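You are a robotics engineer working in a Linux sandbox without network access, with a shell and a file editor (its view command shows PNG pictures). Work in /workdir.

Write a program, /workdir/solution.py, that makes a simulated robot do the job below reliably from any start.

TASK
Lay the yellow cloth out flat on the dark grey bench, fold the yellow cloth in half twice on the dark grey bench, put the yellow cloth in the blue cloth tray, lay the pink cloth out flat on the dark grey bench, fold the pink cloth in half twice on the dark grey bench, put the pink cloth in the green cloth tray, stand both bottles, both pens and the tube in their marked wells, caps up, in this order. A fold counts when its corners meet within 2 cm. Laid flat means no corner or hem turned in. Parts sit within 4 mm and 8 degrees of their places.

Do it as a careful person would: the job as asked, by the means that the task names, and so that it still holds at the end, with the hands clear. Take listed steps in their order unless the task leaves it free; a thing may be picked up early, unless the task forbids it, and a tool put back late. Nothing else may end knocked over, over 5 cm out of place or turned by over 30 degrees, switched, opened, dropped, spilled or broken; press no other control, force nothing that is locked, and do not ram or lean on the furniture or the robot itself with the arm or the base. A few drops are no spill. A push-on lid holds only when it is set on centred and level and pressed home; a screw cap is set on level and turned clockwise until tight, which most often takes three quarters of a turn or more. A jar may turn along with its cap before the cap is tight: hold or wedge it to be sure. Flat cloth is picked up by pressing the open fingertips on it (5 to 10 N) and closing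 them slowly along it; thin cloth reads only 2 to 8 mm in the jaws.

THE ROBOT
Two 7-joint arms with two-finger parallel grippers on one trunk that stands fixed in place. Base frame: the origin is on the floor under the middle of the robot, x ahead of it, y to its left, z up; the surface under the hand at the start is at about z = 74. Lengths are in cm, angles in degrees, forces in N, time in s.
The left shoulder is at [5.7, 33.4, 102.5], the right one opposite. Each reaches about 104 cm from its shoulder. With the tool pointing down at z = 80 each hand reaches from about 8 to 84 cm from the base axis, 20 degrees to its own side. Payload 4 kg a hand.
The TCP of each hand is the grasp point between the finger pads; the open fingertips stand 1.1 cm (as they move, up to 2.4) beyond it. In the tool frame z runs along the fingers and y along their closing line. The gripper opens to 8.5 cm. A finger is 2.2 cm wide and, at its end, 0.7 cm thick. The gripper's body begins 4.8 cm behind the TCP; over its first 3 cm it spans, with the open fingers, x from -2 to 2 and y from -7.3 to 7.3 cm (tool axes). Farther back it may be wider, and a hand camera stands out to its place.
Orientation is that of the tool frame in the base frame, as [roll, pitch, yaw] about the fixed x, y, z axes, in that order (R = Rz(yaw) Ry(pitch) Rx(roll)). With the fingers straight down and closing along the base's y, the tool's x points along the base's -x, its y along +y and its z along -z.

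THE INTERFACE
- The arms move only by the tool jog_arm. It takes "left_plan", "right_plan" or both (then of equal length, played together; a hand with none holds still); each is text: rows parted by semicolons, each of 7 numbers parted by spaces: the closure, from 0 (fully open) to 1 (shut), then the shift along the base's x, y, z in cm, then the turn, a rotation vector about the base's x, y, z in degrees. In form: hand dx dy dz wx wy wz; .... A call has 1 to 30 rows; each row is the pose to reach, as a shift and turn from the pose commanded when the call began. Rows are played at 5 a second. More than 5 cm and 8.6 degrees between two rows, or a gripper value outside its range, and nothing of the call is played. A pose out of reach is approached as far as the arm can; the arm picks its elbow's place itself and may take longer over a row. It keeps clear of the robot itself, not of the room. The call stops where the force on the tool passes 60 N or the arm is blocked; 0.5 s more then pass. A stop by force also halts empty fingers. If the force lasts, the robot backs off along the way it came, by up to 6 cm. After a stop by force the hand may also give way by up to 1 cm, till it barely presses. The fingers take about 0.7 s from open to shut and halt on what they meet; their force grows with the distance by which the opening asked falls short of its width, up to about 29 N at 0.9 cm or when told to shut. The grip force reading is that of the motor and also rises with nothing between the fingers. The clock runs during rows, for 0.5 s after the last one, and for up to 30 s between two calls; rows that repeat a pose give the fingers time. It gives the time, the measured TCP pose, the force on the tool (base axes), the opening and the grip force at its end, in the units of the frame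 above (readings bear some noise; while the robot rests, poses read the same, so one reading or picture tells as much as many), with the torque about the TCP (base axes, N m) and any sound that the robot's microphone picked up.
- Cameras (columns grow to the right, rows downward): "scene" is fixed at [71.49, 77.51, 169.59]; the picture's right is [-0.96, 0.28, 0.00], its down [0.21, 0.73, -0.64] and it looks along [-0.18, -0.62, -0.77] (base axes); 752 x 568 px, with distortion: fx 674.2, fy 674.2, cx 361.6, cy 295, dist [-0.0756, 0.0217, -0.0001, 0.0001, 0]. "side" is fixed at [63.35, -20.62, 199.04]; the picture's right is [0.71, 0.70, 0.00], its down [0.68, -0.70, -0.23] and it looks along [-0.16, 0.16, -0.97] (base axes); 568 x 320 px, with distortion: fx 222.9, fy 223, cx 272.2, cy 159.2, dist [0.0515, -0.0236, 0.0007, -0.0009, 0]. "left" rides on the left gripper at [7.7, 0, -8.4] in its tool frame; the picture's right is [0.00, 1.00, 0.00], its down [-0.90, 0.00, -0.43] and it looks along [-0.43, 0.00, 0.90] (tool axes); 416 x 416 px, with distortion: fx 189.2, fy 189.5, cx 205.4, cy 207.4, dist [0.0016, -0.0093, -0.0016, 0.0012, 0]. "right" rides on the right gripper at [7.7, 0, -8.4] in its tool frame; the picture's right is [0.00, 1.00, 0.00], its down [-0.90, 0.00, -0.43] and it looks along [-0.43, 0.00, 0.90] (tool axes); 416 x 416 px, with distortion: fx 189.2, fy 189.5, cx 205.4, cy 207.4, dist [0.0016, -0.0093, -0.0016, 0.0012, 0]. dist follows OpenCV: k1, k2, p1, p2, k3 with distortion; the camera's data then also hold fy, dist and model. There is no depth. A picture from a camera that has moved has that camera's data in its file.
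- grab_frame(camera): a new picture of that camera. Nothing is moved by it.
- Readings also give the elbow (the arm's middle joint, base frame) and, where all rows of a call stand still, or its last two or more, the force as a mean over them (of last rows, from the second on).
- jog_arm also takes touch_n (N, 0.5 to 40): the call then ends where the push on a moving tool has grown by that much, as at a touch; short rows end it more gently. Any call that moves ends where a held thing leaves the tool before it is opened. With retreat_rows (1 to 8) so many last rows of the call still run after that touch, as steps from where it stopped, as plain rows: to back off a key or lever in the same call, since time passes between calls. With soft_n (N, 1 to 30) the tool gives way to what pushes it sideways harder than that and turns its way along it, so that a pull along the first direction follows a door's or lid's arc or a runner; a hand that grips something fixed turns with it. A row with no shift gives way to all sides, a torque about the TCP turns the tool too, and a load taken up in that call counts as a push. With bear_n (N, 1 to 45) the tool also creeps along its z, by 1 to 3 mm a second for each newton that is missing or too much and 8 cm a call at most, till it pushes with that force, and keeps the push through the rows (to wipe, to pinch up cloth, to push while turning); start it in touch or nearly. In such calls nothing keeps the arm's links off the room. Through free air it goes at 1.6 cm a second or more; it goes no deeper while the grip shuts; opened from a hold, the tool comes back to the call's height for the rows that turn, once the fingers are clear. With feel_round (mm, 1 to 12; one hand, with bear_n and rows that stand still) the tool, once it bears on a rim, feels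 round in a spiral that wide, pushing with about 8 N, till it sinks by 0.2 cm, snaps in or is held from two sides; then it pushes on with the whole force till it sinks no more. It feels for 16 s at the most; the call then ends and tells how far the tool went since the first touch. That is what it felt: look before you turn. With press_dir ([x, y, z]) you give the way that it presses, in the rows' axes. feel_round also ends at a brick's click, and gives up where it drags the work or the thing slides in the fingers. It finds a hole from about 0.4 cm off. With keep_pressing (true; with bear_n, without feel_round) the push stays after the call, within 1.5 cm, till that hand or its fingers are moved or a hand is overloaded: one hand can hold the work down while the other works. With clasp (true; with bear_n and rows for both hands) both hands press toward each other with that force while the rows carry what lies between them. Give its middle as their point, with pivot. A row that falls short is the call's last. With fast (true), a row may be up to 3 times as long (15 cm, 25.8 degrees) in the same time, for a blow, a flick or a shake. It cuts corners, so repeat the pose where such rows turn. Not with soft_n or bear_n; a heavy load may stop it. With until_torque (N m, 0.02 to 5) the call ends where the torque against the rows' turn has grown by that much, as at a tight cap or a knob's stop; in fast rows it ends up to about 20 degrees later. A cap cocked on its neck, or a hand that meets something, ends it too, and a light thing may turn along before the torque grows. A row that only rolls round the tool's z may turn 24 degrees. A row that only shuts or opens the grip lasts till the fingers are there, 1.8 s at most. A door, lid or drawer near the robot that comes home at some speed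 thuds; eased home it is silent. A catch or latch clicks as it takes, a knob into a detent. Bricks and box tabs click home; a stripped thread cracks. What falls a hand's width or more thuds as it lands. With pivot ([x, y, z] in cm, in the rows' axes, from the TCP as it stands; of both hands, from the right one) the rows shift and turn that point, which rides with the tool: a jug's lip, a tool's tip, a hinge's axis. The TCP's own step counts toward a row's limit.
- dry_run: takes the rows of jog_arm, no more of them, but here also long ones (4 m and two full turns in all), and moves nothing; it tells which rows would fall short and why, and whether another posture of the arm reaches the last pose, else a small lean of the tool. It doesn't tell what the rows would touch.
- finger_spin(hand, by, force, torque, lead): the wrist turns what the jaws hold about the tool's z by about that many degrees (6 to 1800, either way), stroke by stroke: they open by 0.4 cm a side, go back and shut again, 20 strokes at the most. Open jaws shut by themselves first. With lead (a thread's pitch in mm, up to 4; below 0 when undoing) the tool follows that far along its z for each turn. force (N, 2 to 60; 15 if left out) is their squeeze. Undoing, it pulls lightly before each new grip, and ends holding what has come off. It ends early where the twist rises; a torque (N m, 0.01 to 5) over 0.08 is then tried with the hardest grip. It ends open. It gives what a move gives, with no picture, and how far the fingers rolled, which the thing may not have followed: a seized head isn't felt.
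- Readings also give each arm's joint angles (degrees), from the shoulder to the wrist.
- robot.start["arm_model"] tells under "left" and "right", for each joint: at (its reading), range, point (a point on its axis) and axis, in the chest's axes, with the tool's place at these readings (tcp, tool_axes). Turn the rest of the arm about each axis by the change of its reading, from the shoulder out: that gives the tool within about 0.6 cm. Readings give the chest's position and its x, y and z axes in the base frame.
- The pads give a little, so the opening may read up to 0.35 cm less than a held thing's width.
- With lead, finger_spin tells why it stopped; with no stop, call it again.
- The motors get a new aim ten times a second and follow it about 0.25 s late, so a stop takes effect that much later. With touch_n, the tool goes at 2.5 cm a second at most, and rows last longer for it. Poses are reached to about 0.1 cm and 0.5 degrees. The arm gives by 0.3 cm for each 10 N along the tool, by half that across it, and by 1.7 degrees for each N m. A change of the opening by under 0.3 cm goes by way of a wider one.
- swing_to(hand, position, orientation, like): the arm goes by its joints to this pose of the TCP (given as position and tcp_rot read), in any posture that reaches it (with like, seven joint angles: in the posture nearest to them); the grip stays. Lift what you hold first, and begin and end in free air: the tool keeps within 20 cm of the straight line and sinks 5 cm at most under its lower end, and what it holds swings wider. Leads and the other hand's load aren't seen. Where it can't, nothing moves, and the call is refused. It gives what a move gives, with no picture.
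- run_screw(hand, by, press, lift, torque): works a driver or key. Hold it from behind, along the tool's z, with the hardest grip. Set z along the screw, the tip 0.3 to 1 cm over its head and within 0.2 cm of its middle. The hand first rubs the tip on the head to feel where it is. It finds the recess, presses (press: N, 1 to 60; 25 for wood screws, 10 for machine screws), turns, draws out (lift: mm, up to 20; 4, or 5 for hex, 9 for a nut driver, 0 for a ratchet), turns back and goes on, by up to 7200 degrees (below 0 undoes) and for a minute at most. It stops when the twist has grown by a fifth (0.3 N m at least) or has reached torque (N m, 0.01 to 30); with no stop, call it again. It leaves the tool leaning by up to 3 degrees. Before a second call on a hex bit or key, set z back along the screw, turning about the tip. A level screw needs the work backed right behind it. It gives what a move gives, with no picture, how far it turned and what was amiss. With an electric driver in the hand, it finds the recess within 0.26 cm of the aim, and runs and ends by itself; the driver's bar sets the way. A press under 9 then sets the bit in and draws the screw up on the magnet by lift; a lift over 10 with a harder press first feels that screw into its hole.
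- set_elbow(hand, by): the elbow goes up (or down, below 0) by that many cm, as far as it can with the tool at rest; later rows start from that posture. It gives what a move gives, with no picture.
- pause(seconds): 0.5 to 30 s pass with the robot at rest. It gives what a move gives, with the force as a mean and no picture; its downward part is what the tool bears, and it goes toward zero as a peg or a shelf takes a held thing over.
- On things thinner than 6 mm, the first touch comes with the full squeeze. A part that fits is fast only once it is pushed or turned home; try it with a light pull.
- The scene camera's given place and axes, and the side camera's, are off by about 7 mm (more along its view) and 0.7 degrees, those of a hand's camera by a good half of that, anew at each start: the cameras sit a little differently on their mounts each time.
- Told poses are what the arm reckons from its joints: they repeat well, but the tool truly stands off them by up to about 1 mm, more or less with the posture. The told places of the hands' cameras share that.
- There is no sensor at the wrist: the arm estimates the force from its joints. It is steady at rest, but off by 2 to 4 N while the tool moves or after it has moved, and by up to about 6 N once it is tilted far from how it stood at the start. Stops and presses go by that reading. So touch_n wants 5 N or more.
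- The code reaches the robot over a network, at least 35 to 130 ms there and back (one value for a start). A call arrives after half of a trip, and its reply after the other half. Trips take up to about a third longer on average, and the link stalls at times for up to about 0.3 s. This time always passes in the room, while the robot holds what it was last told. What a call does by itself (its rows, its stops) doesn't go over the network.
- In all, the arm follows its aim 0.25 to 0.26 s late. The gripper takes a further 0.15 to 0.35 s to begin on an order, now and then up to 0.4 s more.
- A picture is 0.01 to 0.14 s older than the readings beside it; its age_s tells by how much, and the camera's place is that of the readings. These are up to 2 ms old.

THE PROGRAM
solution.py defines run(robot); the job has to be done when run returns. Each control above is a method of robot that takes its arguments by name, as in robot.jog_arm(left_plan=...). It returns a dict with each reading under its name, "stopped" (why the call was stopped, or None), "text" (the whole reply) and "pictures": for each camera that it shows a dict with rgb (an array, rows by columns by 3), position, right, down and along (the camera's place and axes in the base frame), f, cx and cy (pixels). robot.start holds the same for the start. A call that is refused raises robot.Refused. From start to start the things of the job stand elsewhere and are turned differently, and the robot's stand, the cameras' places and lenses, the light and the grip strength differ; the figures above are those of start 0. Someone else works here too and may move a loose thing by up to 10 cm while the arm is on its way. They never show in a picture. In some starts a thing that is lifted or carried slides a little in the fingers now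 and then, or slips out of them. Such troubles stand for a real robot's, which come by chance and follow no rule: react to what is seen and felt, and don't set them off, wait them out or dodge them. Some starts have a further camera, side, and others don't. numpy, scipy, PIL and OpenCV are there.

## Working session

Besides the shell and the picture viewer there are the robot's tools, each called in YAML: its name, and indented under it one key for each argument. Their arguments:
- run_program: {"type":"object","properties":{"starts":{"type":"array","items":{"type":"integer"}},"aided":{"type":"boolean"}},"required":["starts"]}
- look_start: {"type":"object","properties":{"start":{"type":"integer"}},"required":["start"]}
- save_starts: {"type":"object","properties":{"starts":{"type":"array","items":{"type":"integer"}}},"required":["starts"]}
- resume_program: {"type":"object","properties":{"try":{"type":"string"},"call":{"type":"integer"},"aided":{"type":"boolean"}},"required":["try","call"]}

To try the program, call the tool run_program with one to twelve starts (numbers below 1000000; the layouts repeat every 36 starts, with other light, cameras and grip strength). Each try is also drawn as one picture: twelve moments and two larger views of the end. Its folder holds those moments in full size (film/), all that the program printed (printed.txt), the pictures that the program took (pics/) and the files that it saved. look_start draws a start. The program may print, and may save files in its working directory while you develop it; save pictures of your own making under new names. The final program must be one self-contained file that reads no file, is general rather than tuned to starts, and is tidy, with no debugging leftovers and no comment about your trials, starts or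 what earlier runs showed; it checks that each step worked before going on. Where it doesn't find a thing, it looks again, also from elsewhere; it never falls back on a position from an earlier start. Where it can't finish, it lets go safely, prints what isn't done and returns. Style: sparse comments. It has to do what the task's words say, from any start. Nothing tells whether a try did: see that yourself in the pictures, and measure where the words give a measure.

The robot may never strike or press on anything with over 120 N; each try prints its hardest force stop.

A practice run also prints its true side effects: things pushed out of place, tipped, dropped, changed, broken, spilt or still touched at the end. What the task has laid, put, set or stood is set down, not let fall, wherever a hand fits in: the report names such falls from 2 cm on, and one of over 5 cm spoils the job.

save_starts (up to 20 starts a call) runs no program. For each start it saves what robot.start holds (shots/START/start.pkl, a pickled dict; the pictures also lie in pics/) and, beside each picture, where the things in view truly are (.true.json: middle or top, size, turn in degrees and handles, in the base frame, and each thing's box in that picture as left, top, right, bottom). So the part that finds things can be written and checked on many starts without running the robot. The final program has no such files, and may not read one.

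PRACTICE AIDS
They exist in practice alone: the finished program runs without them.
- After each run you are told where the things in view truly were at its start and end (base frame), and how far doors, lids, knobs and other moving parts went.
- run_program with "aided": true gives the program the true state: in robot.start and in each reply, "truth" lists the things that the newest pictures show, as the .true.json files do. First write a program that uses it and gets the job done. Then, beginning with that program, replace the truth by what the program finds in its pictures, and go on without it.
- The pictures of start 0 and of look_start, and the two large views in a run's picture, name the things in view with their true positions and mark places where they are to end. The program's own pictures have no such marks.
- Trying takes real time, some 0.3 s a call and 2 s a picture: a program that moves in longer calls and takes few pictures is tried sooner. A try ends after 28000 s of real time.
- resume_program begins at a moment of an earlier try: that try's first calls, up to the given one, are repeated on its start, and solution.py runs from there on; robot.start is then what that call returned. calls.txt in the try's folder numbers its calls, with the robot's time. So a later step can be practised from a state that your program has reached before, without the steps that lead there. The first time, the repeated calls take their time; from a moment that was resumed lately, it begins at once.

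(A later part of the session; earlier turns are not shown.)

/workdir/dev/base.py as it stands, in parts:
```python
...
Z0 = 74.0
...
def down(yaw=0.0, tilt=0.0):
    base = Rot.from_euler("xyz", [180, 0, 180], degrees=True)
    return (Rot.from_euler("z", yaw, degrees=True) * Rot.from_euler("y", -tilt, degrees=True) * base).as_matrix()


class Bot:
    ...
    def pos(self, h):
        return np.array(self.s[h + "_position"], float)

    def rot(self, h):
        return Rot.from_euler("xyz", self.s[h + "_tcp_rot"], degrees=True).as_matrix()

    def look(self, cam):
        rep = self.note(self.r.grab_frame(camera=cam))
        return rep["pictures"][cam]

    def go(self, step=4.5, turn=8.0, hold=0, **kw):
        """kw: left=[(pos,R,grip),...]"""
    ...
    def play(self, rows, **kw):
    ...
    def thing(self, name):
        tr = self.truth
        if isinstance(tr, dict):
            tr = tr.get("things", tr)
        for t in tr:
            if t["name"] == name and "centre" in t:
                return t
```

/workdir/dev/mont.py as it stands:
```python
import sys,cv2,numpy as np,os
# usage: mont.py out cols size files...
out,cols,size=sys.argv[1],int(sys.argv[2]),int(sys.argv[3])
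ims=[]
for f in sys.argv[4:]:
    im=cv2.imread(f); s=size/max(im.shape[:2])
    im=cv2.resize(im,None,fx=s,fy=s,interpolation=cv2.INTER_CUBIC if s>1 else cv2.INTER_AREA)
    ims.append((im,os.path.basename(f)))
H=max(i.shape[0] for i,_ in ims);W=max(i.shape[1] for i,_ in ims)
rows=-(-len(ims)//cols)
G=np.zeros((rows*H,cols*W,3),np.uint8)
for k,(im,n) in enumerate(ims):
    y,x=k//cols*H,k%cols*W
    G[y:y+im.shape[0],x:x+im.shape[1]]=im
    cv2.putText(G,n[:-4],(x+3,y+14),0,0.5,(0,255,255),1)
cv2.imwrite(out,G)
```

View /workdir/v/a.png

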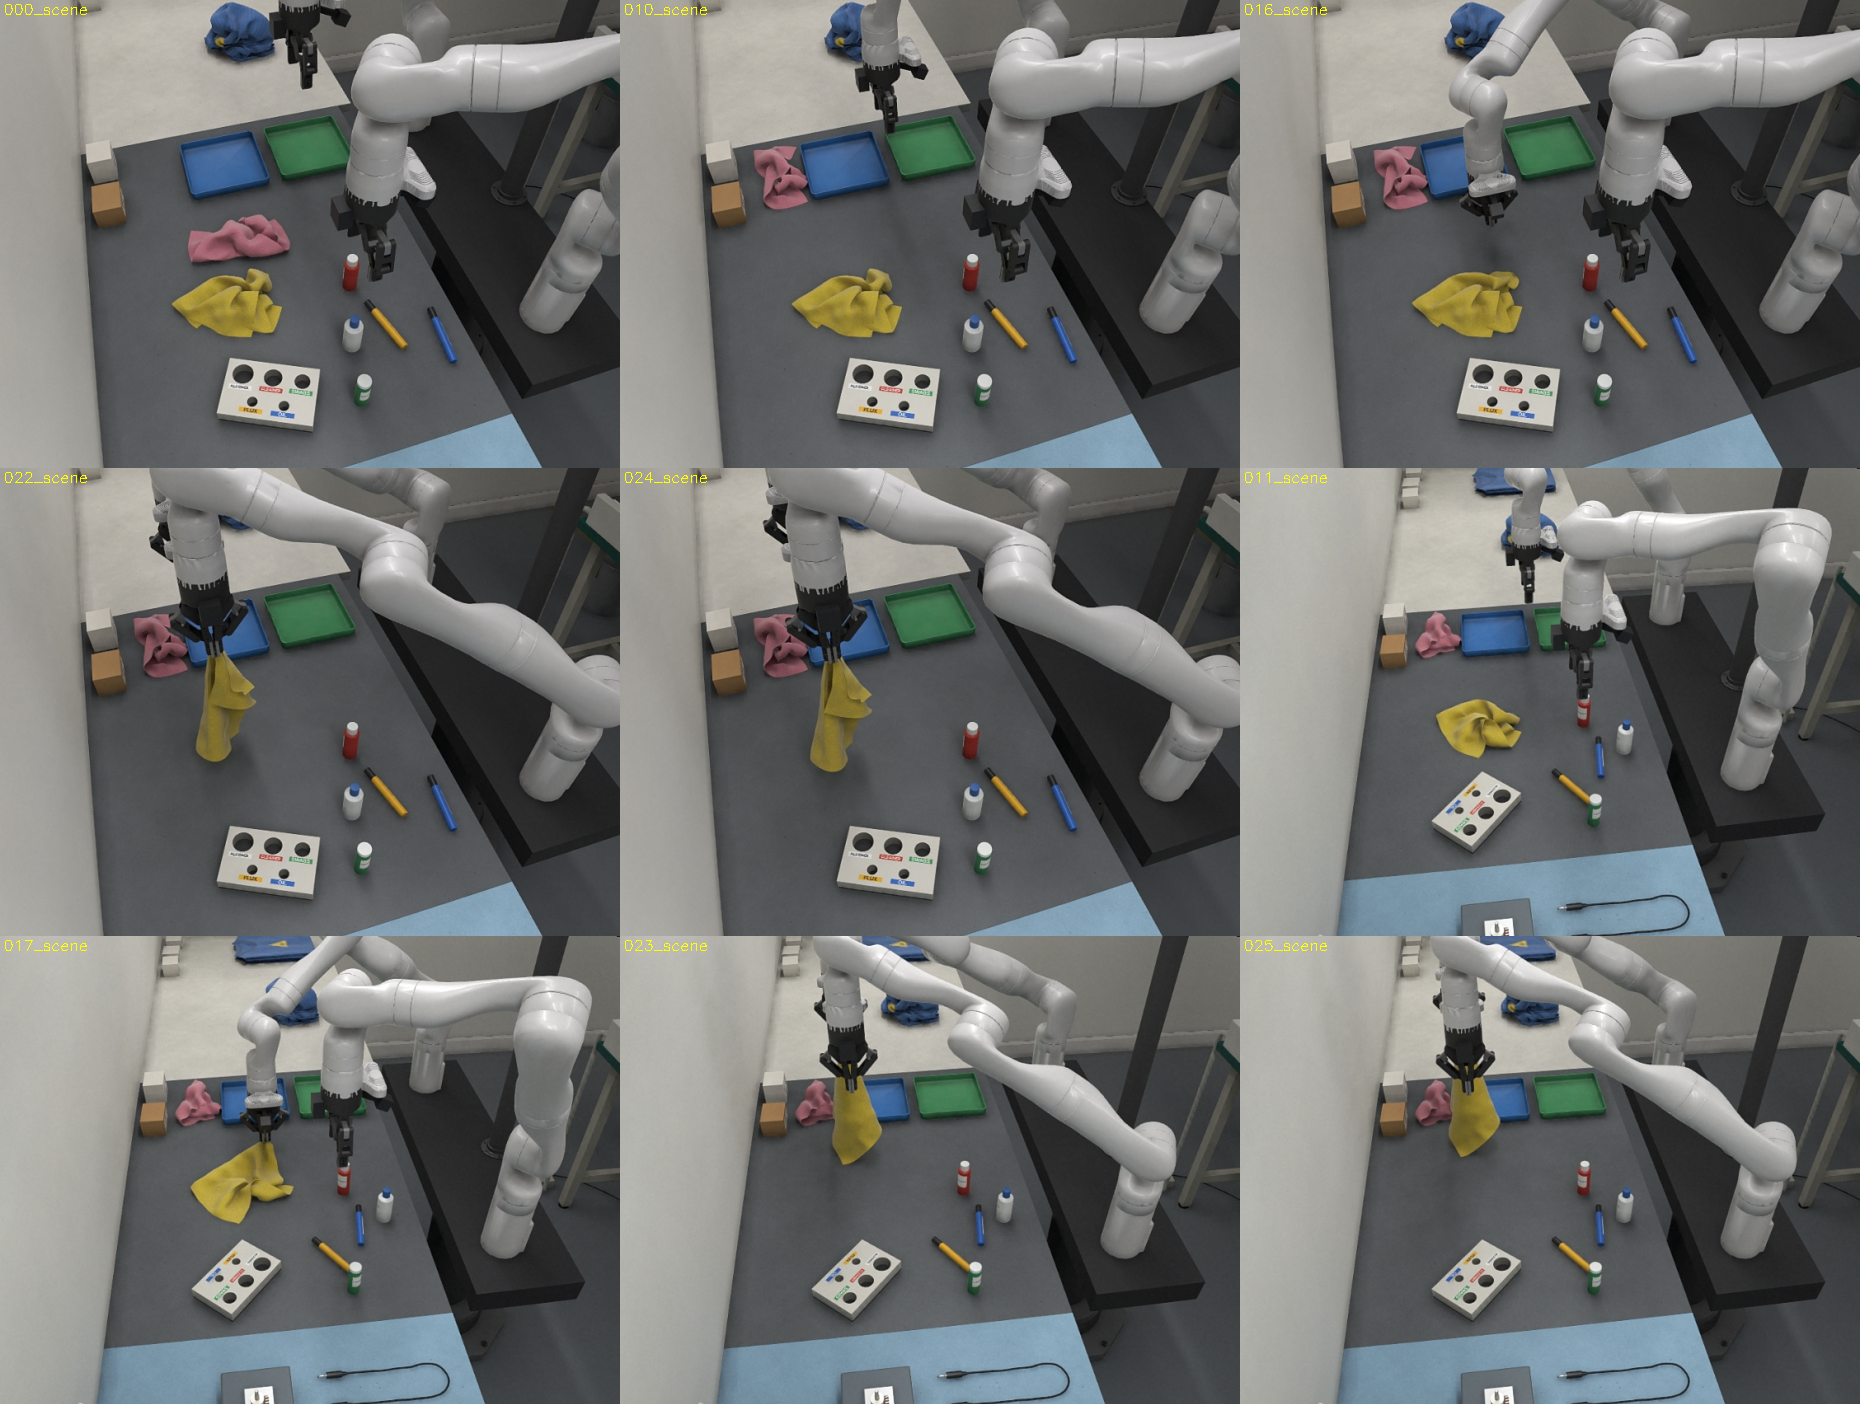

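```bash
cd /workdir
cat > dev/col.py <<'E'
import pickle,json,numpy as np,cv2,glob
np.set_printoptions(precision=2,suppress=True,linewidth=200)
def proj(p,X):
    d=np.asarray(X,float)-p['position'];z=d@p['along'];x=d@p['right']/z;y=d@p['down']/z
    k1,k2,p1,p2,k3=p['dist'];r=x*x+y*y;f=1+k1*r+k2*r*r
    return np.stack([p['f']*(x*f+2*p1*x*y+p2*(r+2*x*x))+p['cx'],p['fy']*(y*f+p1*(r+2*y*y)+2*p2*x*y)+p['cy']],-1)
out={}
for i in range(36):
    s=pickle.load(open(f'shots/{i}/start.pkl','rb'))
    for cam in ('left','right'):
        p=s['pictures'][cam];T=json.load(open(f'shots/{i}/pics/000_{cam}.true.json'))['things']
        im=p['rgb'].astype(float)
        b=[t for t in T if t['name']=='dark grey bench']
        if not b: continue
        o=np.array(b[0]['top'])
        g=np.array([[x,y,0] for x in range(-30,0,2) for y in range(-18,30,2)])+o
        uv=proj(p,g).astype(int);ok=(uv[:,0]>0)&(uv[:,0]<416)&(uv[:,1]>0)&(uv[:,1]<230)
        grey=np.median(im[uv[ok,1],uv[ok,0]],0);out.setdefault('grey',[]).append(grey);out.setdefault('greyn',[]).append(grey/grey.mean())
        for t in T:
            if 'centre' in t:
                u,v=proj(p,t['centre']).astype(int)
                if 3<u<412 and 3<v<232:
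                    c=np.median(im[v-1:v+2,u-1:u+2].reshape(-1,3),0)/grey
                    h=cv2.cvtColor((c/c.max()).astype(np.float32)[None,None],cv2.COLOR_RGB2HSV)[0,0]
                    out.setdefault(t['name'],[]).append([*c,(h[0]+60)%360-60,h[1]])
for k,v in out.items():
    v=np.array(v);print(k,len(v),np.percentile(v,3,axis=0),np.median(v,0),np.percentile(v,97,axis=0))
ims=[pickle.load(open(f'shots/{i}/start.pkl','rb'))['pictures'][c]['rgb'] for i in range(3,13) for c in ('left','right')]
cv2.imwrite('v/a.png',np.vstack([np.hstack([m[:300] for m in ims[r*5:r*5+5]]) for r in range(4)])[...,::-1])
E
python3 dev/col.py
```

```text
grey 72 [76.13 80.   81.13] [93.5  97.   97.75] [123.22 122.48 121.87]
greyn 72 [0.9  0.99 0.95] [0.98 1.01 1.02] [1.03 1.03 1.11]
pink cloth 39 [  1.38   0.82   0.92 -11.05   0.36] [ 1.8   1.09  1.21 -9.55  0.4 ] [ 2.03  1.31  1.41 -7.78  0.44]
alcohol bottle 48 [ 0.78  0.92  1.09 16.26  0.02] [ 1.53  1.48  1.58 40.14  0.06] [  2.27   2.21   2.16 222.1    0.46]
cleaner bottle 44 [0.89 0.29 0.25 2.55 0.08] [1.31 0.56 0.49 4.23 0.68] [ 2.39  2.31  2.21 26.85  0.74]
swab tube 40 [ 0.33  0.67  0.42 24.8   0.02] [  0.93   1.1    0.95 119.15   0.14] [  2.54   2.48   2.42 139.28   0.53]
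flux pen 41 [ 1.78  1.4   0.47 34.62  0.33] [ 2.11  1.64  0.7  38.88  0.67] [ 2.44  1.89  1.23 41.2   0.77]
oil pen 38 [  0.51   0.84   1.14 216.09   0.22] [  0.73   1.06   1.73 219.54   0.56] [  0.93   1.29   1.96 224.24   0.67]
black plug 14 [0.26 0.27 0.31 1.96 0.01] [  0.48   0.5    0.52 207.4    0.09] [  0.82   0.81   0.79 256.36   0.21]
green cloth tray 36 [  0.84   1.41   0.98 129.83   0.32] [  0.94   1.52   1.07 133.03   0.37] [  1.12   1.66   1.21 135.38   0.42]
blue cloth tray 27 [  0.62   1.07   1.57 211.39   0.53] [  0.73   1.21   1.75 212.34   0.6 ] [  0.81   1.29   1.92 214.3    0.63]
yellow cloth 31 [ 1.14  0.95  0.31 43.99  0.59] [ 1.47  1.26  0.47 46.22  0.68] [ 2.02  1.77  0.79 47.7   0.73]
kit block 15 [2.   1.33 1.22 7.01 0.11] [2.21 1.64 1.53 9.79 0.3 ] [ 2.52  2.31  2.17 34.39  0.41]
black test lead 6 [  0.97   1.02   1.04 153.01   0.05] [  1.43   1.7    1.87 203.9    0.22] [  1.7    2.01   2.18 205.76   0.26]
```

View /workdir/v/a.png

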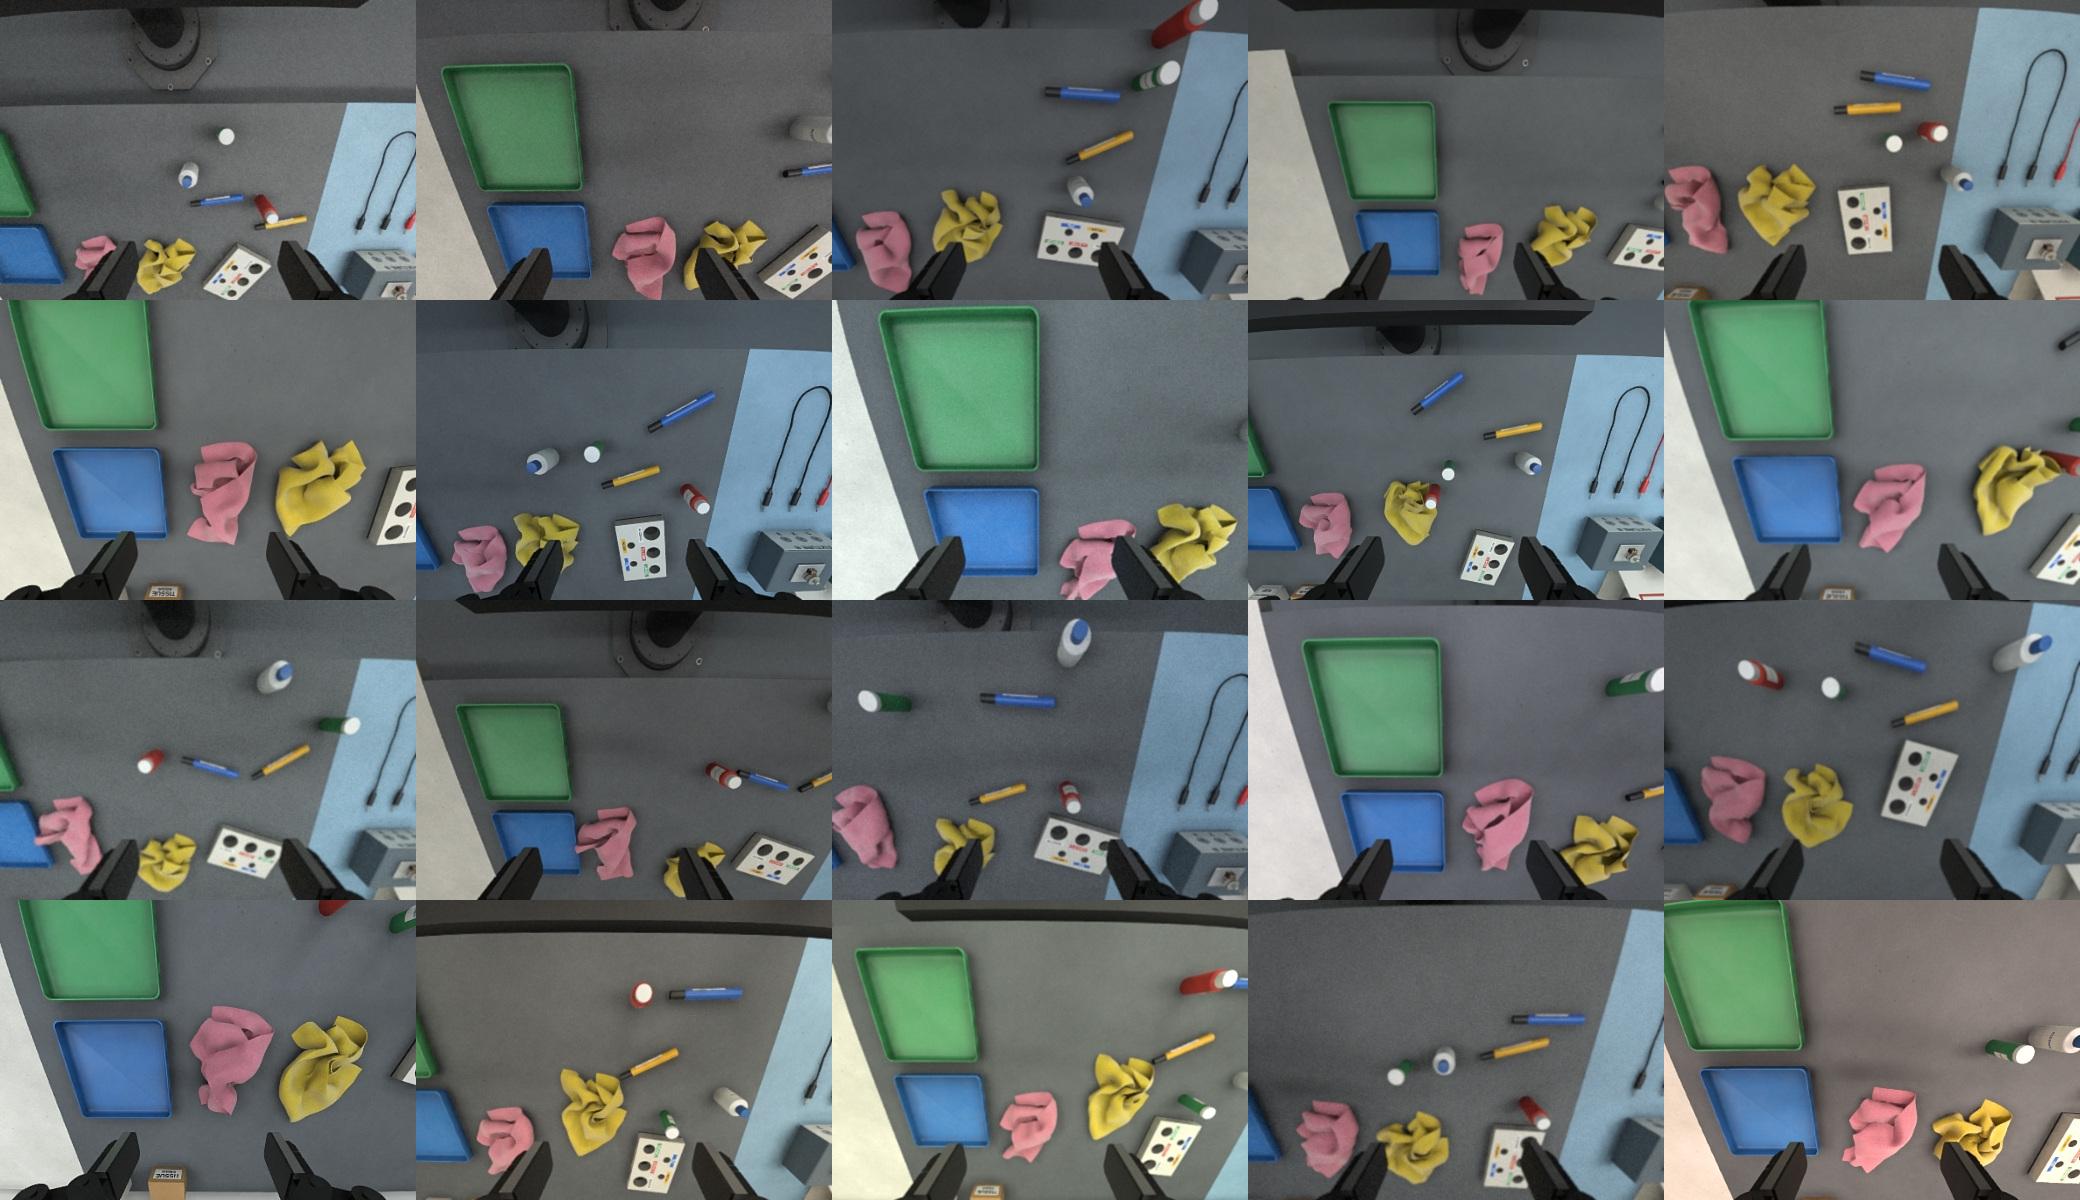

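```bash
cd /workdir; sed -i 's|            print("jog %d rows.*|            if VERB: print("jog%d %.0f/%.1f" % (len(txt), time.time() - t, rep["clock"]), *[(h[0], *rep[h + "_position"], "F", *rep[h + "_force"], "w", rep[h + "_gripper_width"]) for h in rows], (rep["stopped"] or "")[:60])|' dev/base.py
cat >> dev/base.py <<'E'


VERB = True
HUE = {"yellow": (42.0, 56.0, 0.4), "pink": (-22.0, -2.5, 0.2), "green": (115.0, 150.0, 0.22), "blue": (203.0, 218.0, 0.45)}


def project(pic, pts):
    d = np.asarray(pts, float) - pic["position"]
    z = np.maximum(d @ pic["along"], 1e-3)
    x, y = d @ pic["right"] / z, d @ pic["down"] / z
    k1, k2, p1, p2, _ = pic["dist"]
    r = np.minimum(x * x + y * y, 3.0)
    f = 1 + k1 * r + k2 * r * r
    u = x * f + 2 * p1 * x * y + p2 * (r + 2 * x * x)
    v = y * f + p1 * (r + 2 * y * y) + 2 * p2 * x * y
    return np.stack([pic["f"] * u + pic["cx"], pic["fy"] * v + pic["cy"]], -1)


def balanced(pic):
    im = pic["rgb"].astype(np.float32)
    top = im[:235].reshape(-1, 3)
    dull = top[(top.max(1) - top.min(1) < 0.22 * top.max(1)) & (top.max(1) < 160) & (top.max(1) > 45)]
    return im / np.median(dull, axis=0)


X0, Y0, RES = 15.0, -65.0, 0.2
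GRID = np.stack(np.meshgrid(X0 + RES * np.arange(450), Y0 + RES * np.arange(650), indexing="ij"), -1)


def ortho(pic, z=Z0 + 0.2):
    uv = project(pic, np.dstack([GRID, np.full(GRID.shape[:2], z)])).astype(np.float32)
    im = cv2.remap(balanced(pic), uv[..., 0], uv[..., 1], cv2.INTER_LINEAR)
    return im


def mask_of(im, colour):
    hsv = cv2.cvtColor(cv2.GaussianBlur(im, (0, 0), 0.8), cv2.COLOR_RGB2HSV)
    lo, hi, sat = HUE[colour]
    m = ((hsv[..., 0] - lo) % 360 < hi - lo) & (hsv[..., 1] > sat) & (hsv[..., 2] > 0.4)
    m = cv2.morphologyEx(m.astype(np.uint8), cv2.MORPH_CLOSE, np.ones((3, 3), np.uint8))
    n, lab, st, _ = cv2.connectedComponentsWithStats(m)
    return lab == 1 + np.argmax(st[1:, 4])


def pinch(b, spec, w=0.6, rows=(0.8, 1.0), n=7):
    b.go(**{h: [([p[0], p[1], 81], R, w), ([p[0], p[1], 78], R, w), ([p[0], p[1], 76.7], R, w)] for h, (p, R) in spec.items()})
    b.play({h: [(b.pos(h), b.rot(h), g) for g in (w,) + rows] for h in spec}, bear_n=n)


def show(b, name="yellow cloth", cam="scene"):
    b.pic = b.look(cam)
    t = b.thing(name)
    c = np.array(t["own_corners"])
    print("TRUE", t["own_corners"], t["lies_open"], t["top_z"], np.round(np.linalg.norm(c - np.roll(c, -1, 0), axis=1), 1), {k: v for k, v in t.items() if k not in ("name", "centre", "corners", "own_corners", "lies_open", "top_z", "box")})
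    return c


def inward(m, c):
    P = GRID[m]
    d = P[np.linalg.norm(P - c[:2], axis=1) < 3.5].mean(0) - c[:2]
    return d / np.linalg.norm(d)


def yaw_for(d, near):
    a = np.degrees(np.arctan2(d[1], d[0]))
    return (a - near + 90) % 180 - 90 + near
E
cat > dev/e3.py <<'E'

def run(robot):
    b = Bot(robot)
    bench = [t for t in b.truth if t["name"] == "dark grey bench"][0]
    o = np.array(bench["top"][:2])
    p = np.array(b.thing("pink cloth")["centre"])
    b.go(right=[([p[0], p[1], 84], down(0), 0.2), ([p[0], p[1], 77], down(0), 0.2), (None, None, 1.0), (None, None, 1.0), (None, None, 1.0), (None, None, 1.0)], left=[([45, 30, 105], down(0), 0.0)] * 6)
    b.go(right=[([p[0], p[1], 90], None, None), ([o[0] + 18, o[1] - 32, 88], down(-80, 0), None), ([o[0] + 18, o[1] - 32, 79], None, None)])
    b.go(right=(None, None, 0.0))
    b.go(right=[([o[0] + 17, o[1] - 32, 92], None, None), ([55, 0, 100], down(0), None)])
    c = show(b, cam="right")
    m = mask_of(ortho(b.pic), "yellow")
    d = inward(m, c[1])
    pinch(b, {"right": (c[1, :2] + 2.5 * d, down(yaw_for(d, -60)))})
    b.go(right=[(b.pos("right") + [0, 0, 5], None, None), (b.pos("right") + [-6, -22, 5], down(0), None)], left=[(None, None, None), ([48, 12, 100], down(0), 0.0)], step=3)
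    c = show(b, cam="left")
    m = mask_of(ortho(b.pic), "yellow")
    d = inward(m, c[0])
    pinch(b, {"left": (c[0, :2] + 2.5 * d, down(yaw_for(d, 45)))})
    x, y = 62, o[1] - 4
    b.go(left=[(b.pos("left") + [0, 0, 12], None, None), ([x, y + 10, 108], down(0, 25), None)], right=[(b.pos("right") + [0, 0, 12], None, None), ([x, y - 10, 108], down(0, 25), None)], step=3.5)
    show(b)
    b.go(left=([x, y + 15, 108], None, None), right=([x, y - 15, 108], None, None), step=0.4, touch_n=5)
    show(b)
    b.look("left")
E
cat dev/base.py dev/e3.py > solution.py
```

```text
(no output)
```

run_program:
  starts: [1,4]
  aided: true

```text
start 1: the program ran to its end; ended at 40 s after 16 calls; force stops 0; side effects: yellow cloth is still touched; picture: runs/006_start1/film.png
truly, at the start (base frame, cm): yellow cloth middle [59.3, 11.5, 75.8], its own corners [[49.8, 13.5, 74.1], [53.0, 6.2, 74.1], [65.7, 11.9, 74.1], [58.2, 19.6, 74.1]], 31% lying open; dark grey bench top [58.8, 2.0, 74.0], turned -90.0 degrees; blue cloth tray top [59.3, -29.5, 74.4], turned -90.0 degrees; pink cloth middle [59.9, -9.4, 75.6], its own corners [[51.3, -13.9, 74.1], [58.2, -11.3, 74.1], [70.6, -13.4, 74.1], [59.1, -13.7, 74.9]], 30% lying open; green cloth tray top [36.8, -29.5, 74.4], turned -90.0 degrees; kit block middle [58.5, 33.6, 75.5], turned -76.0 degrees; alcohol bottle middle [47.9, 48.0, 78.7], turned 178.0 degrees; cleaner bottle middle [31.6, 20.6, 78.7], turned 7.0 degrees; swab tube middle [40.6, 38.6, 78.1], turned -144.0 degrees; flux pen middle [46.7, 26.4, 74.8], turned -9.0 degrees; oil pen middle [31.5, 34.1, 74.8], turned 36.0 degrees; green cloth tray middle [36.8, -29.5, 75.2], turned -90.0 degrees; blue cloth tray middle [59.3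, -29.5, 75.2], turned -90.0 degrees
truly, at the end (base frame, cm): yellow cloth middle [66.0, 12.6, 95.8], its own corners [[62.5, 10.9, 102.3], [60.0, 9.3, 100.4], [67.1, 7.2, 81.3], [68.1, 18.1, 83.7]], 13% lying open; dark grey bench top [58.8, 2.0, 74.0], turned -90.0 degrees; blue cloth tray top [59.3, -29.5, 74.4], turned -90.0 degrees; pink cloth middle [76.6, -30.5, 75.8], its own corners [[71.1, -19.5, 74.1], [75.5, -35.7, 74.1], [72.7, -39.2, 74.1], [73.1, -30.4, 76.2]], 26% lying open; green cloth tray top [36.8, -29.5, 74.4], turned -90.0 degrees; kit block middle [58.5, 33.6, 75.5], turned -76.0 degrees; alcohol bottle middle [47.9, 48.0, 78.7], turned 178.0 degrees; cleaner bottle middle [31.6, 20.6, 78.7], turned 7.0 degrees; swab tube middle [40.6, 38.6, 78.1], turned -144.0 degrees; flux pen middle [46.7, 26.4, 74.8], turned -9.0 degrees; oil pen middle [31.5, 34.1, 74.8], turned 36.0 degrees; blue cloth tray middle [59.3, -29.5, 75.2], turned -90.0 degrees; tissue box middle [88.3, -22.0, 76.7], turned -91.0 degrees; green cloth tray middle [36.8, -29.5, 75.2], turned -90.0 degrees
jog13 23/5.4 ('l', 44.96, 30.05, 105.0, 'F', -1.2, -0.3, 0.6, 'w', 8.52) ('r', 59.94, -9.31, 77.31, 'F', -0.5, 0.7, 5.3, 'w', 0.72) 
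jog16 29/9.1 ('r', 76.77, -30.08, 78.85, 'F', 0.9, 0.2, 2.5, 'w', 0.6) 
jog1 8/10.9 ('r', 76.73, -30.12, 78.65, 'F', -0.6, 1.5, 0.9, 'w', 8.52) 
jog14 5/14.3 ('r', 55.03, 0.07, 100.1, 'F', -0.4, -1.5, 0.8, 'w', 8.52) 
TRUE [[49.8, 13.5, 74.1], [53.0, 6.2, 74.1], [65.7, 11.9, 74.1], [58.2, 19.6, 74.1]] 0.31 80.7 [ 8.  13.9 10.7 10.4] {}
jog17 7/18.4 ('r', 53.96, 8.55, 76.76, 'F', -2.3, 0.0, 3.9, 'w', 3.36) 
jog3 28/25.2 ('r', 54.12, 8.46, 76.82, 'F', 0.3, -1.4, 7.1, 'w', 0.19) 
jog17 8/29.2 ('l', 47.97, 12.0, 99.97, 'F', 0.4, 1.4, 0.3, 'w', 8.52) ('r', 47.95, -13.48, 81.46, 'F', -1.8, 0.1, 1.5, 'w', 0.0) 
TRUE [[49.6, 14.0, 74.1], [52.8, 6.1, 74.1], [66.1, 10.8, 74.1], [59.4, 20.4, 74.1]] 0.33 80.3 [ 8.5 14.1 11.7 11.7] {}
jog7 4/31.3 ('l', 52.08, 14.49, 76.76, 'F', -0.6, 1.2, 1.5, 'w', 3.43) 
jog3 10/33.3 ('l', 52.18, 14.38, 76.69, 'F', -1.0, -0.2, 8.9, 'w', 0.17) 
jog11 15/36.0 ('l', 61.94, 8.12, 107.67, 'F', -0.3, 1.1, 1.1, 'w', 0.17) ('r', 61.99, -12.04, 107.98, 'F', 1.7, 0.7, 0.3, 'w', 0.0) 
TRUE [[62.3, 6.1, 102.0], [60.1, 4.5, 100.0], [67.0, 2.3, 81.0], [67.5, 13.0, 83.3]] 0.12 106.9 [ 3.4 20.3 11.  20.6] {}
jog13 14/39.3 ('l', 61.97, 13.0, 107.99, 'F', 0.5, 0.8, 1.8, 'w', 0.17) ('r', 61.97, -17.05, 108.0, 'F', 1.9, -1.7, -0.6, 'w', 0.0) 
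TRUE [[62.5, 11.0, 102.2], [60.0, 9.3, 100.4], [67.1, 7.2, 81.3], [68.3, 18.2, 83.7]] 0.13 107.2 [ 3.5 20.5 11.3 20.7] {}

start 4: the program crashed; ended at 11 s after 5 calls; force stops 0; side effects: none; picture: runs/006_start4/film.png
truly, at the start (base frame, cm): yellow cloth middle [62.1, 10.7, 75.9], its own corners [[54.1, 14.6, 74.1], [54.3, 6.1, 74.1], [70.7, 10.0, 74.1], [62.2, 18.2, 74.3]], 29% lying open; dark grey bench top [63.8, 2.0, 74.0], turned -90.0 degrees; blue cloth tray top [64.3, -29.5, 74.4], turned -90.0 degrees; pink cloth middle [69.4, -9.5, 75.8], its own corners [[59.9, -13.2, 74.1], [67.1, -10.2, 74.1], [81.9, -12.4, 74.1], [66.7, -13.5, 77.4]], 28% lying open; green cloth tray top [41.8, -29.5, 74.4], turned -90.0 degrees; kit block middle [65.4, 35.5, 75.5], turned -100.0 degrees; alcohol bottle middle [52.5, 34.1, 78.7], turned -89.0 degrees; cleaner bottle middle [28.8, 45.3, 78.7], turned -130.0 degrees; swab tube middle [34.9, 43.2, 78.1], turned 22.0 degrees; flux pen middle [45.4, 37.5, 74.8], turned 23.0 degrees; oil pen middle [36.6, 33.6, 74.8], turned -3.0 degrees; green cloth tray middle [41.8, -29.5, 75.2], turned -90.0 degrees; blue cloth tray middle [64.3, -29.5, 75.2], turned -90.0 degrees
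truly, at the end (base frame, cm): yellow cloth middle [62.1, 10.7, 75.9], its own corners [[54.1, 14.6, 74.1], [54.3, 6.1, 74.1], [70.7, 10.0, 74.1], [62.2, 18.2, 74.3]], 29% lying open; dark grey bench top [63.8, 2.0, 74.0], turned -90.0 degrees; blue cloth tray top [64.3, -29.5, 74.4], turned -90.0 degrees; pink cloth middle [77.9, -21.9, 76.0], its own corners [[66.3, -19.0, 75.2], [77.9, -25.3, 74.1], [76.4, -31.6, 74.1], [75.0, -22.6, 78.7]], 30% lying open; green cloth tray top [41.8, -29.5, 74.4], turned -90.0 degrees; kit block middle [65.4, 35.5, 75.5], turned -100.0 degrees; alcohol bottle middle [52.5, 34.1, 78.7], turned -89.0 degrees; cleaner bottle middle [28.8, 45.3, 78.7], turned -130.0 degrees; swab tube middle [34.9, 43.2, 78.1], turned 22.0 degrees; flux pen middle [45.4, 37.5, 74.8], turned 23.0 degrees; oil pen middle [36.6, 33.6, 74.8], turned -3.0 degrees; blue cloth tray middle [64.3, -29.5, 75.2], turned -90.0 degrees; tissue box middle [93.3, -22.0, 76.7], turned -91.0 degrees; finger cot box middle [93.8, -37.0, 77.5], turned -90.0 degrees; green cloth tray middle [41.8, -29.5, 75.2], turned -90.0 degrees; black plug middle [55.4, 61.3, 74.6], turned -90.0 degrees
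jog14 21/5.4 ('l', 44.98, 30.0, 104.98, 'F', 0.8, -1.3, -1.4, 'w', 8.53) ('r', 69.41, -9.43, 77.23, 'F', -0.4, 0.1, 1.0, 'w', 0.47) 
jog15 18/8.2 ('r', 76.76, -21.88, 88.56, 'F', -0.3, -1.5, -2.2, 'w', 0.47) 
jog1 7/10.0 ('r', 76.75, -21.88, 88.52, 'F', -0.6, -1.2, -1.7, 'w', 8.5) 
jog12 1/11.0 ('r', 76.99, -22.84, 88.9, 'F', -0.8, -1.1, -0.5, 'w', 8.5) 
TRUE [[54.1, 14.6, 74.1], [54.3, 6.1, 74.1], [70.7, 10.0, 74.1], [62.2, 18.2, 74.3]] 0.29 79.6 [ 8.5 16.9 11.8  8.9] {}
Traceback (most recent call last):
  File "solution.py", line 170, in run
    m = mask_of(ortho(b.pic), "yellow")
  File "solution.py", line 134, in mask_of
    return lab == 1 + np.argmax(st[1:, 4])
                      ~~~~~~~~~^^^^^^^^^^^
ValueError: attempt to get argmax of an empty sequence
```

```bash
cd /workdir; ls runs/006_start1/pics runs/006_start1/film | tr '\n' ' '; python3 dev/mont.py v/a.png 3 560 runs/006_start1/pics/006_right.png runs/006_start1/pics/0[01]*_left.png runs/006_start1/film/0[678]*.png
```

```text
runs/006_start1/film: 00_0s.png 01_5s.png 02_5s.png 03_11s.png 04_18s.png 05_25s.png 06_25s.png 07_31s.png 08_36s.png 09_39s.png 10_39s.png 11_40s.png  runs/006_start1/pics: 000_left.json 000_left.png 000_right.json 000_right.png 000_scene.json 000_scene.png 000_side.json 000_side.png 007_right.json 007_right.png 013_left.json 013_left.png 018_scene.json 018_scene.png 020_scene.json 020_scene.png 021_left.json 021_left.png [ WARN:0@0.008] global loadsave.cpp:275 findDecoder imread_('runs/006_start1/pics/006_right.png'): can't open/read file: check file path/integrity
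Traceback (most recent call last):
  File "/workdir/dev/mont.py", line 6, in <module>
    im=cv2.imread(f); s=size/max(im.shape[:2])
                                 ^^^^^^^^
AttributeError: 'NoneType' object has no attribute 'shape'
```

```bash
cd /workdir; python3 dev/mont.py v/a.png 3 560 runs/006_start1/pics/007_right.png runs/006_start1/pics/013_left.png runs/006_start1/pics/018_scene.png runs/006_start1/film/0[457]*.png
```

```text
(no output)
```

View /workdir/v/a.png

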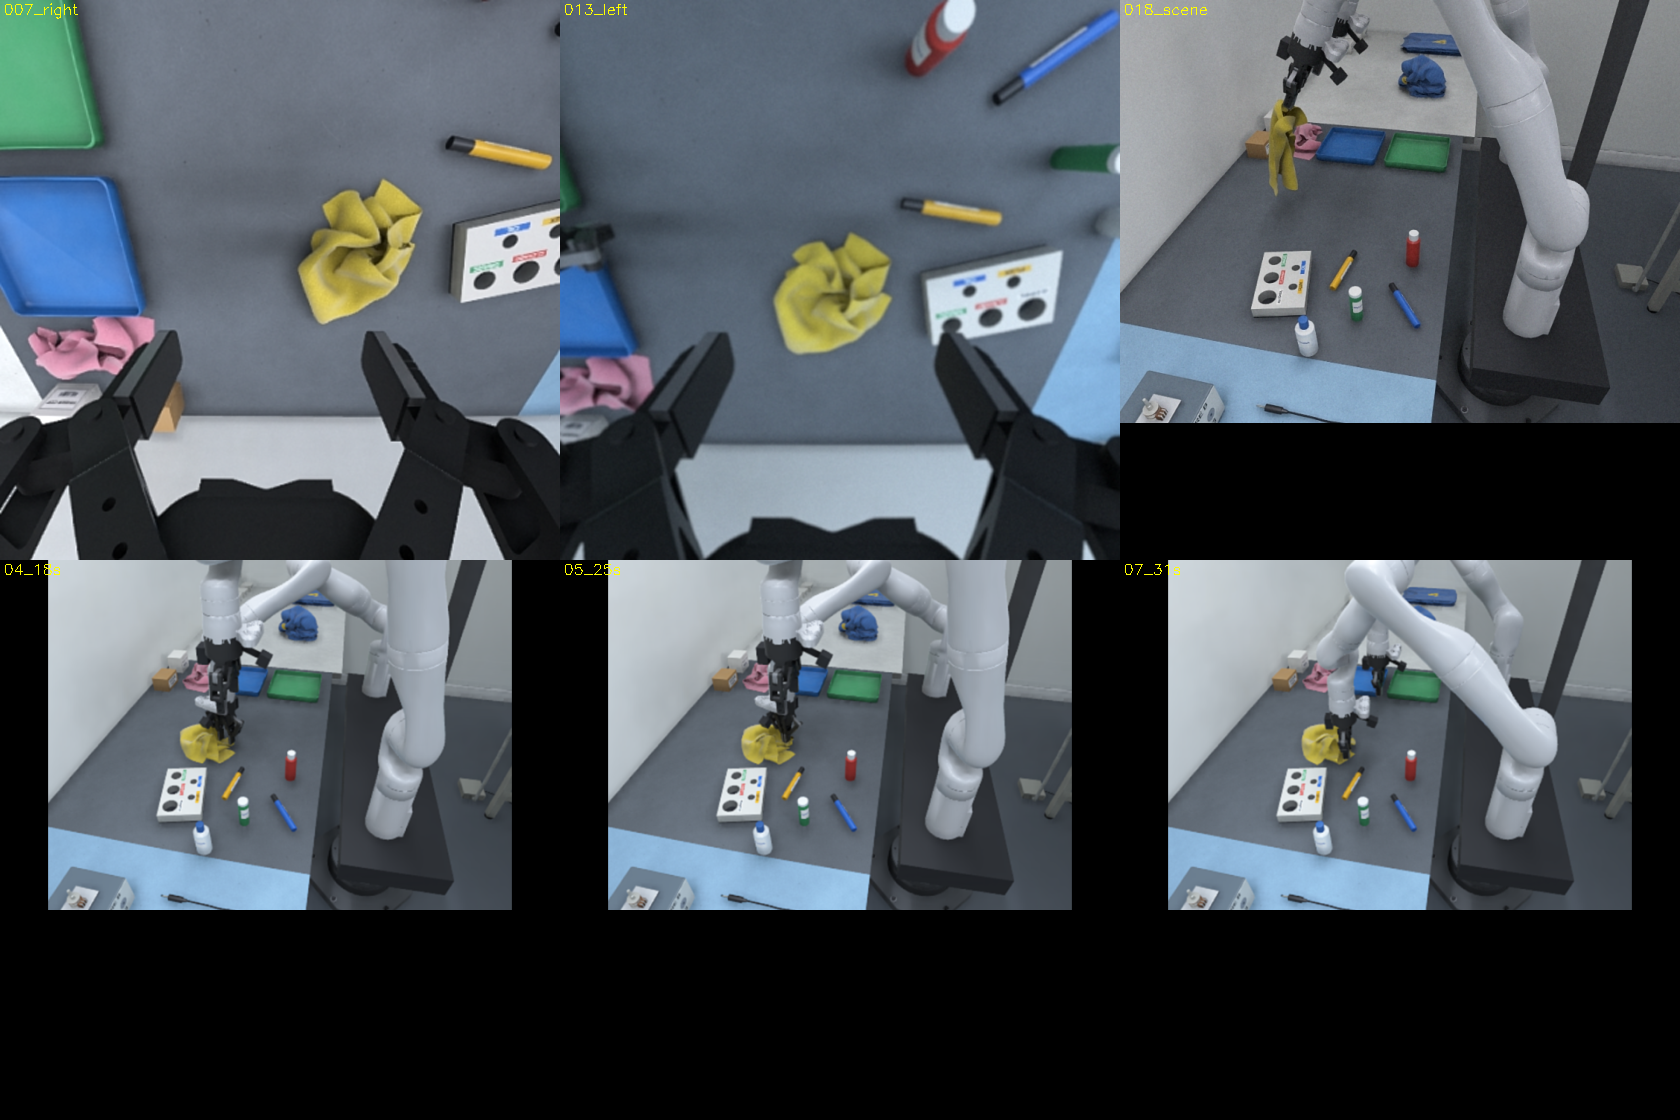

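```bash
cd /workdir; cat > dev/e4.py <<'E'

def run(robot):
    b = Bot(robot)
    b.go(right=([45, -32, 100], down(0), 0.0), left=([42, -2, 104], down(0, 0), None))
    b.go(left=[([42, -2, 99], None, None), ([68, -2, 78], down(0, 15), None), ([70, -2, 77.5], None, None)], step=3)
    b.go(left=(None, None, 0.0))
    b.go(left=[([70, -2, 85], None, None), ([55, 0, 103], down(0), None)])
    c = show(b, cam="left")
    m = mask_of(ortho(b.pic), "yellow")
    i, j = (2, 3) if c[2, 1] < c[3, 1] else (3, 2)
    d = inward(m, c[i])
    b.go(left=([48, 25, 103], down(0), None))
    pinch(b, {"right": (c[i, :2] + 2.8 * d, down(yaw_for(d, -60)))}, w=0.55, rows=(0.8, 1, 1))
    print(b.s["right_grip_force"])
    b.look("right")
    b.go(right=[(b.pos("right") + [0, 0, 3], None, None), (b.pos("right") + [0, -14, 4], down(0), None)], left=[(None, None, None), ([44, 12, 100], down(0), 0.0)], step=3)
    b.look("right")
    c = show(b, cam="left")
E
cat dev/base.py dev/e4.py > solution.py; cat runs/006_start1/calls.txt | tail -3
```

```text
14 39.3 s jog_arm
15 39.4 s grab_frame
16 39.5 s grab_frame
```

resume_program:
  try: "runs/006_start1"
  call: 16
  aided: true

```text
start 1: the program ran to its end; ended at 59 s after 12 calls; force stops 0; side effects: none; picture: runs/007_start1/film.png
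truly, at the start (base frame, cm): yellow cloth middle [59.3, 11.5, 75.8], its own corners [[49.8, 13.5, 74.1], [53.0, 6.2, 74.1], [65.7, 11.9, 74.1], [58.2, 19.6, 74.1]], 31% lying open; dark grey bench top [58.8, 2.0, 74.0], turned -90.0 degrees; blue cloth tray top [59.3, -29.5, 74.4], turned -90.0 degrees; pink cloth middle [59.9, -9.4, 75.6], its own corners [[51.3, -13.9, 74.1], [58.2, -11.3, 74.1], [70.6, -13.4, 74.1], [59.1, -13.7, 74.9]], 30% lying open; green cloth tray top [36.8, -29.5, 74.4], turned -90.0 degrees; kit block middle [58.5, 33.6, 75.5], turned -76.0 degrees; alcohol bottle middle [47.9, 48.0, 78.7], turned 178.0 degrees; cleaner bottle middle [31.6, 20.6, 78.7], turned 7.0 degrees; swab tube middle [40.6, 38.6, 78.1], turned -144.0 degrees; flux pen middle [46.7, 26.4, 74.8], turned -9.0 degrees; oil pen middle [31.5, 34.1, 74.8], turned 36.0 degrees; green cloth tray middle [36.8, -29.5, 75.2], turned -90.0 degrees; blue cloth tray middle [59.3, -29.5, 75.2], turned -90.0 degrees
truly, at the end (base frame, cm): yellow cloth middle [63.1, -3.3, 75.0], its own corners [[69.3, 1.0, 77.6], [68.5, -12.3, 74.1], [49.3, -9.2, 74.1], [51.5, 5.2, 74.1]], 47% lying open; dark grey bench top [58.8, 2.0, 74.0], turned -90.0 degrees; blue cloth tray top [59.3, -29.5, 74.4], turned -90.0 degrees; pink cloth middle [76.6, -30.5, 75.8], its own corners [[71.1, -19.5, 74.1], [75.5, -35.7, 74.1], [72.7, -39.2, 74.1], [73.1, -30.4, 76.2]], 26% lying open; green cloth tray top [36.8, -29.5, 74.4], turned -90.0 degrees; kit block middle [58.5, 33.6, 75.5], turned -76.0 degrees; alcohol bottle middle [47.9, 48.0, 78.7], turned 178.0 degrees; cleaner bottle middle [31.6, 20.6, 78.7], turned 7.0 degrees; swab tube middle [40.6, 38.6, 78.1], turned -144.0 degrees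; flux pen middle [46.7, 26.4, 74.8], turned -9.0 degrees; oil pen middle [31.5, 34.1, 74.8], turned 36.0 degrees; blue cloth tray middle [59.3, -29.5, 75.2], turned -90.0 degrees; green cloth tray middle [36.8, -29.5, 75.2], turned -90.0 degrees; tissue box middle [88.3, -22.0, 76.7], turned -91.0 degrees
jog6 11/42.0 ('l', 42.05, -1.99, 103.95, 'F', -0.8, 0.1, 0.4, 'w', 0.17) ('r', 45.01, -31.99, 100.01, 'F', -0.9, 2.0, -0.7, 'w', 8.52) 
jog15 22/46.3 ('l', 69.94, -2.05, 77.53, 'F', 1.1, 1.5, 1.1, 'w', 0.17) 
jog1 8/47.9 ('l', 69.94, -2.05, 77.54, 'F', 0.4, 1.9, 0.8, 'w', 8.52) 
jog8 6/50.0 ('l', 55.06, 0.06, 103.0, 'F', -0.2, 0.8, 0.2, 'w', 8.52) 
TRUE [[70.0, 1.3, 77.9], [68.5, -12.2, 74.1], [49.8, -8.2, 74.1], [51.9, 5.8, 74.1]] 0.47 77.9 [14.1 19.1 14.2 19. ] {}
jog6 3/52.1 ('l', 47.96, 24.95, 103.03, 'F', 0.6, 0.6, 0.8, 'w', 8.52) 
jog9 5/54.5 ('r', 52.32, -9.42, 76.7, 'F', 1.2, -1.4, 1.6, 'w', 3.84) 
jog4 15/58.0 ('r', 52.48, -9.38, 76.64, 'F', -0.7, -0.4, 7.4, 'w', 0.0) 
21.9
jog6 4/59.2 ('l', 47.89, 24.35, 103.05, 'F', -0.2, -0.6, 0.5, 'w', 8.52) ('r', 52.56, -9.98, 79.23, 'F', 1.3, -3.2, -0.7, 'w', 0.0) stopped in row 3 (right hand): the held thing left the tool;
TRUE [[69.3, 1.0, 77.6], [68.5, -12.3, 74.1], [49.3, -9.2, 74.1], [51.5, 5.2, 74.1]] 0.47 77.6 [13.8 19.4 14.6 18.6] {}
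```

```bash
cd /workdir; ls runs/007_start1/pics | grep png| tr '\n' ' '; cat runs/007_start1/calls.txt | tail -13 | tr '\n' ';'; python3 dev/mont.py v/a.png 2 700 $(ls runs/007_start1/pics/*.png | tail -4)
```

```text
023_left.png 029_left.png 035_right.png 037_right.png 038_left.png 16 39.5 s grab_frame;17 42.0 s jog_arm;18 46.3 s jog_arm;19 47.9 s jog_arm;20 50.0 s jog_arm;21 50.1 s grab_frame;22 52.1 s jog_arm;23 54.5 s jog_arm;24 58.0 s jog_arm;25 58.1 s grab_frame;26 59.2 s jog_arm;27 59.2 s grab_frame;28 59.3 s grab_frame;
```

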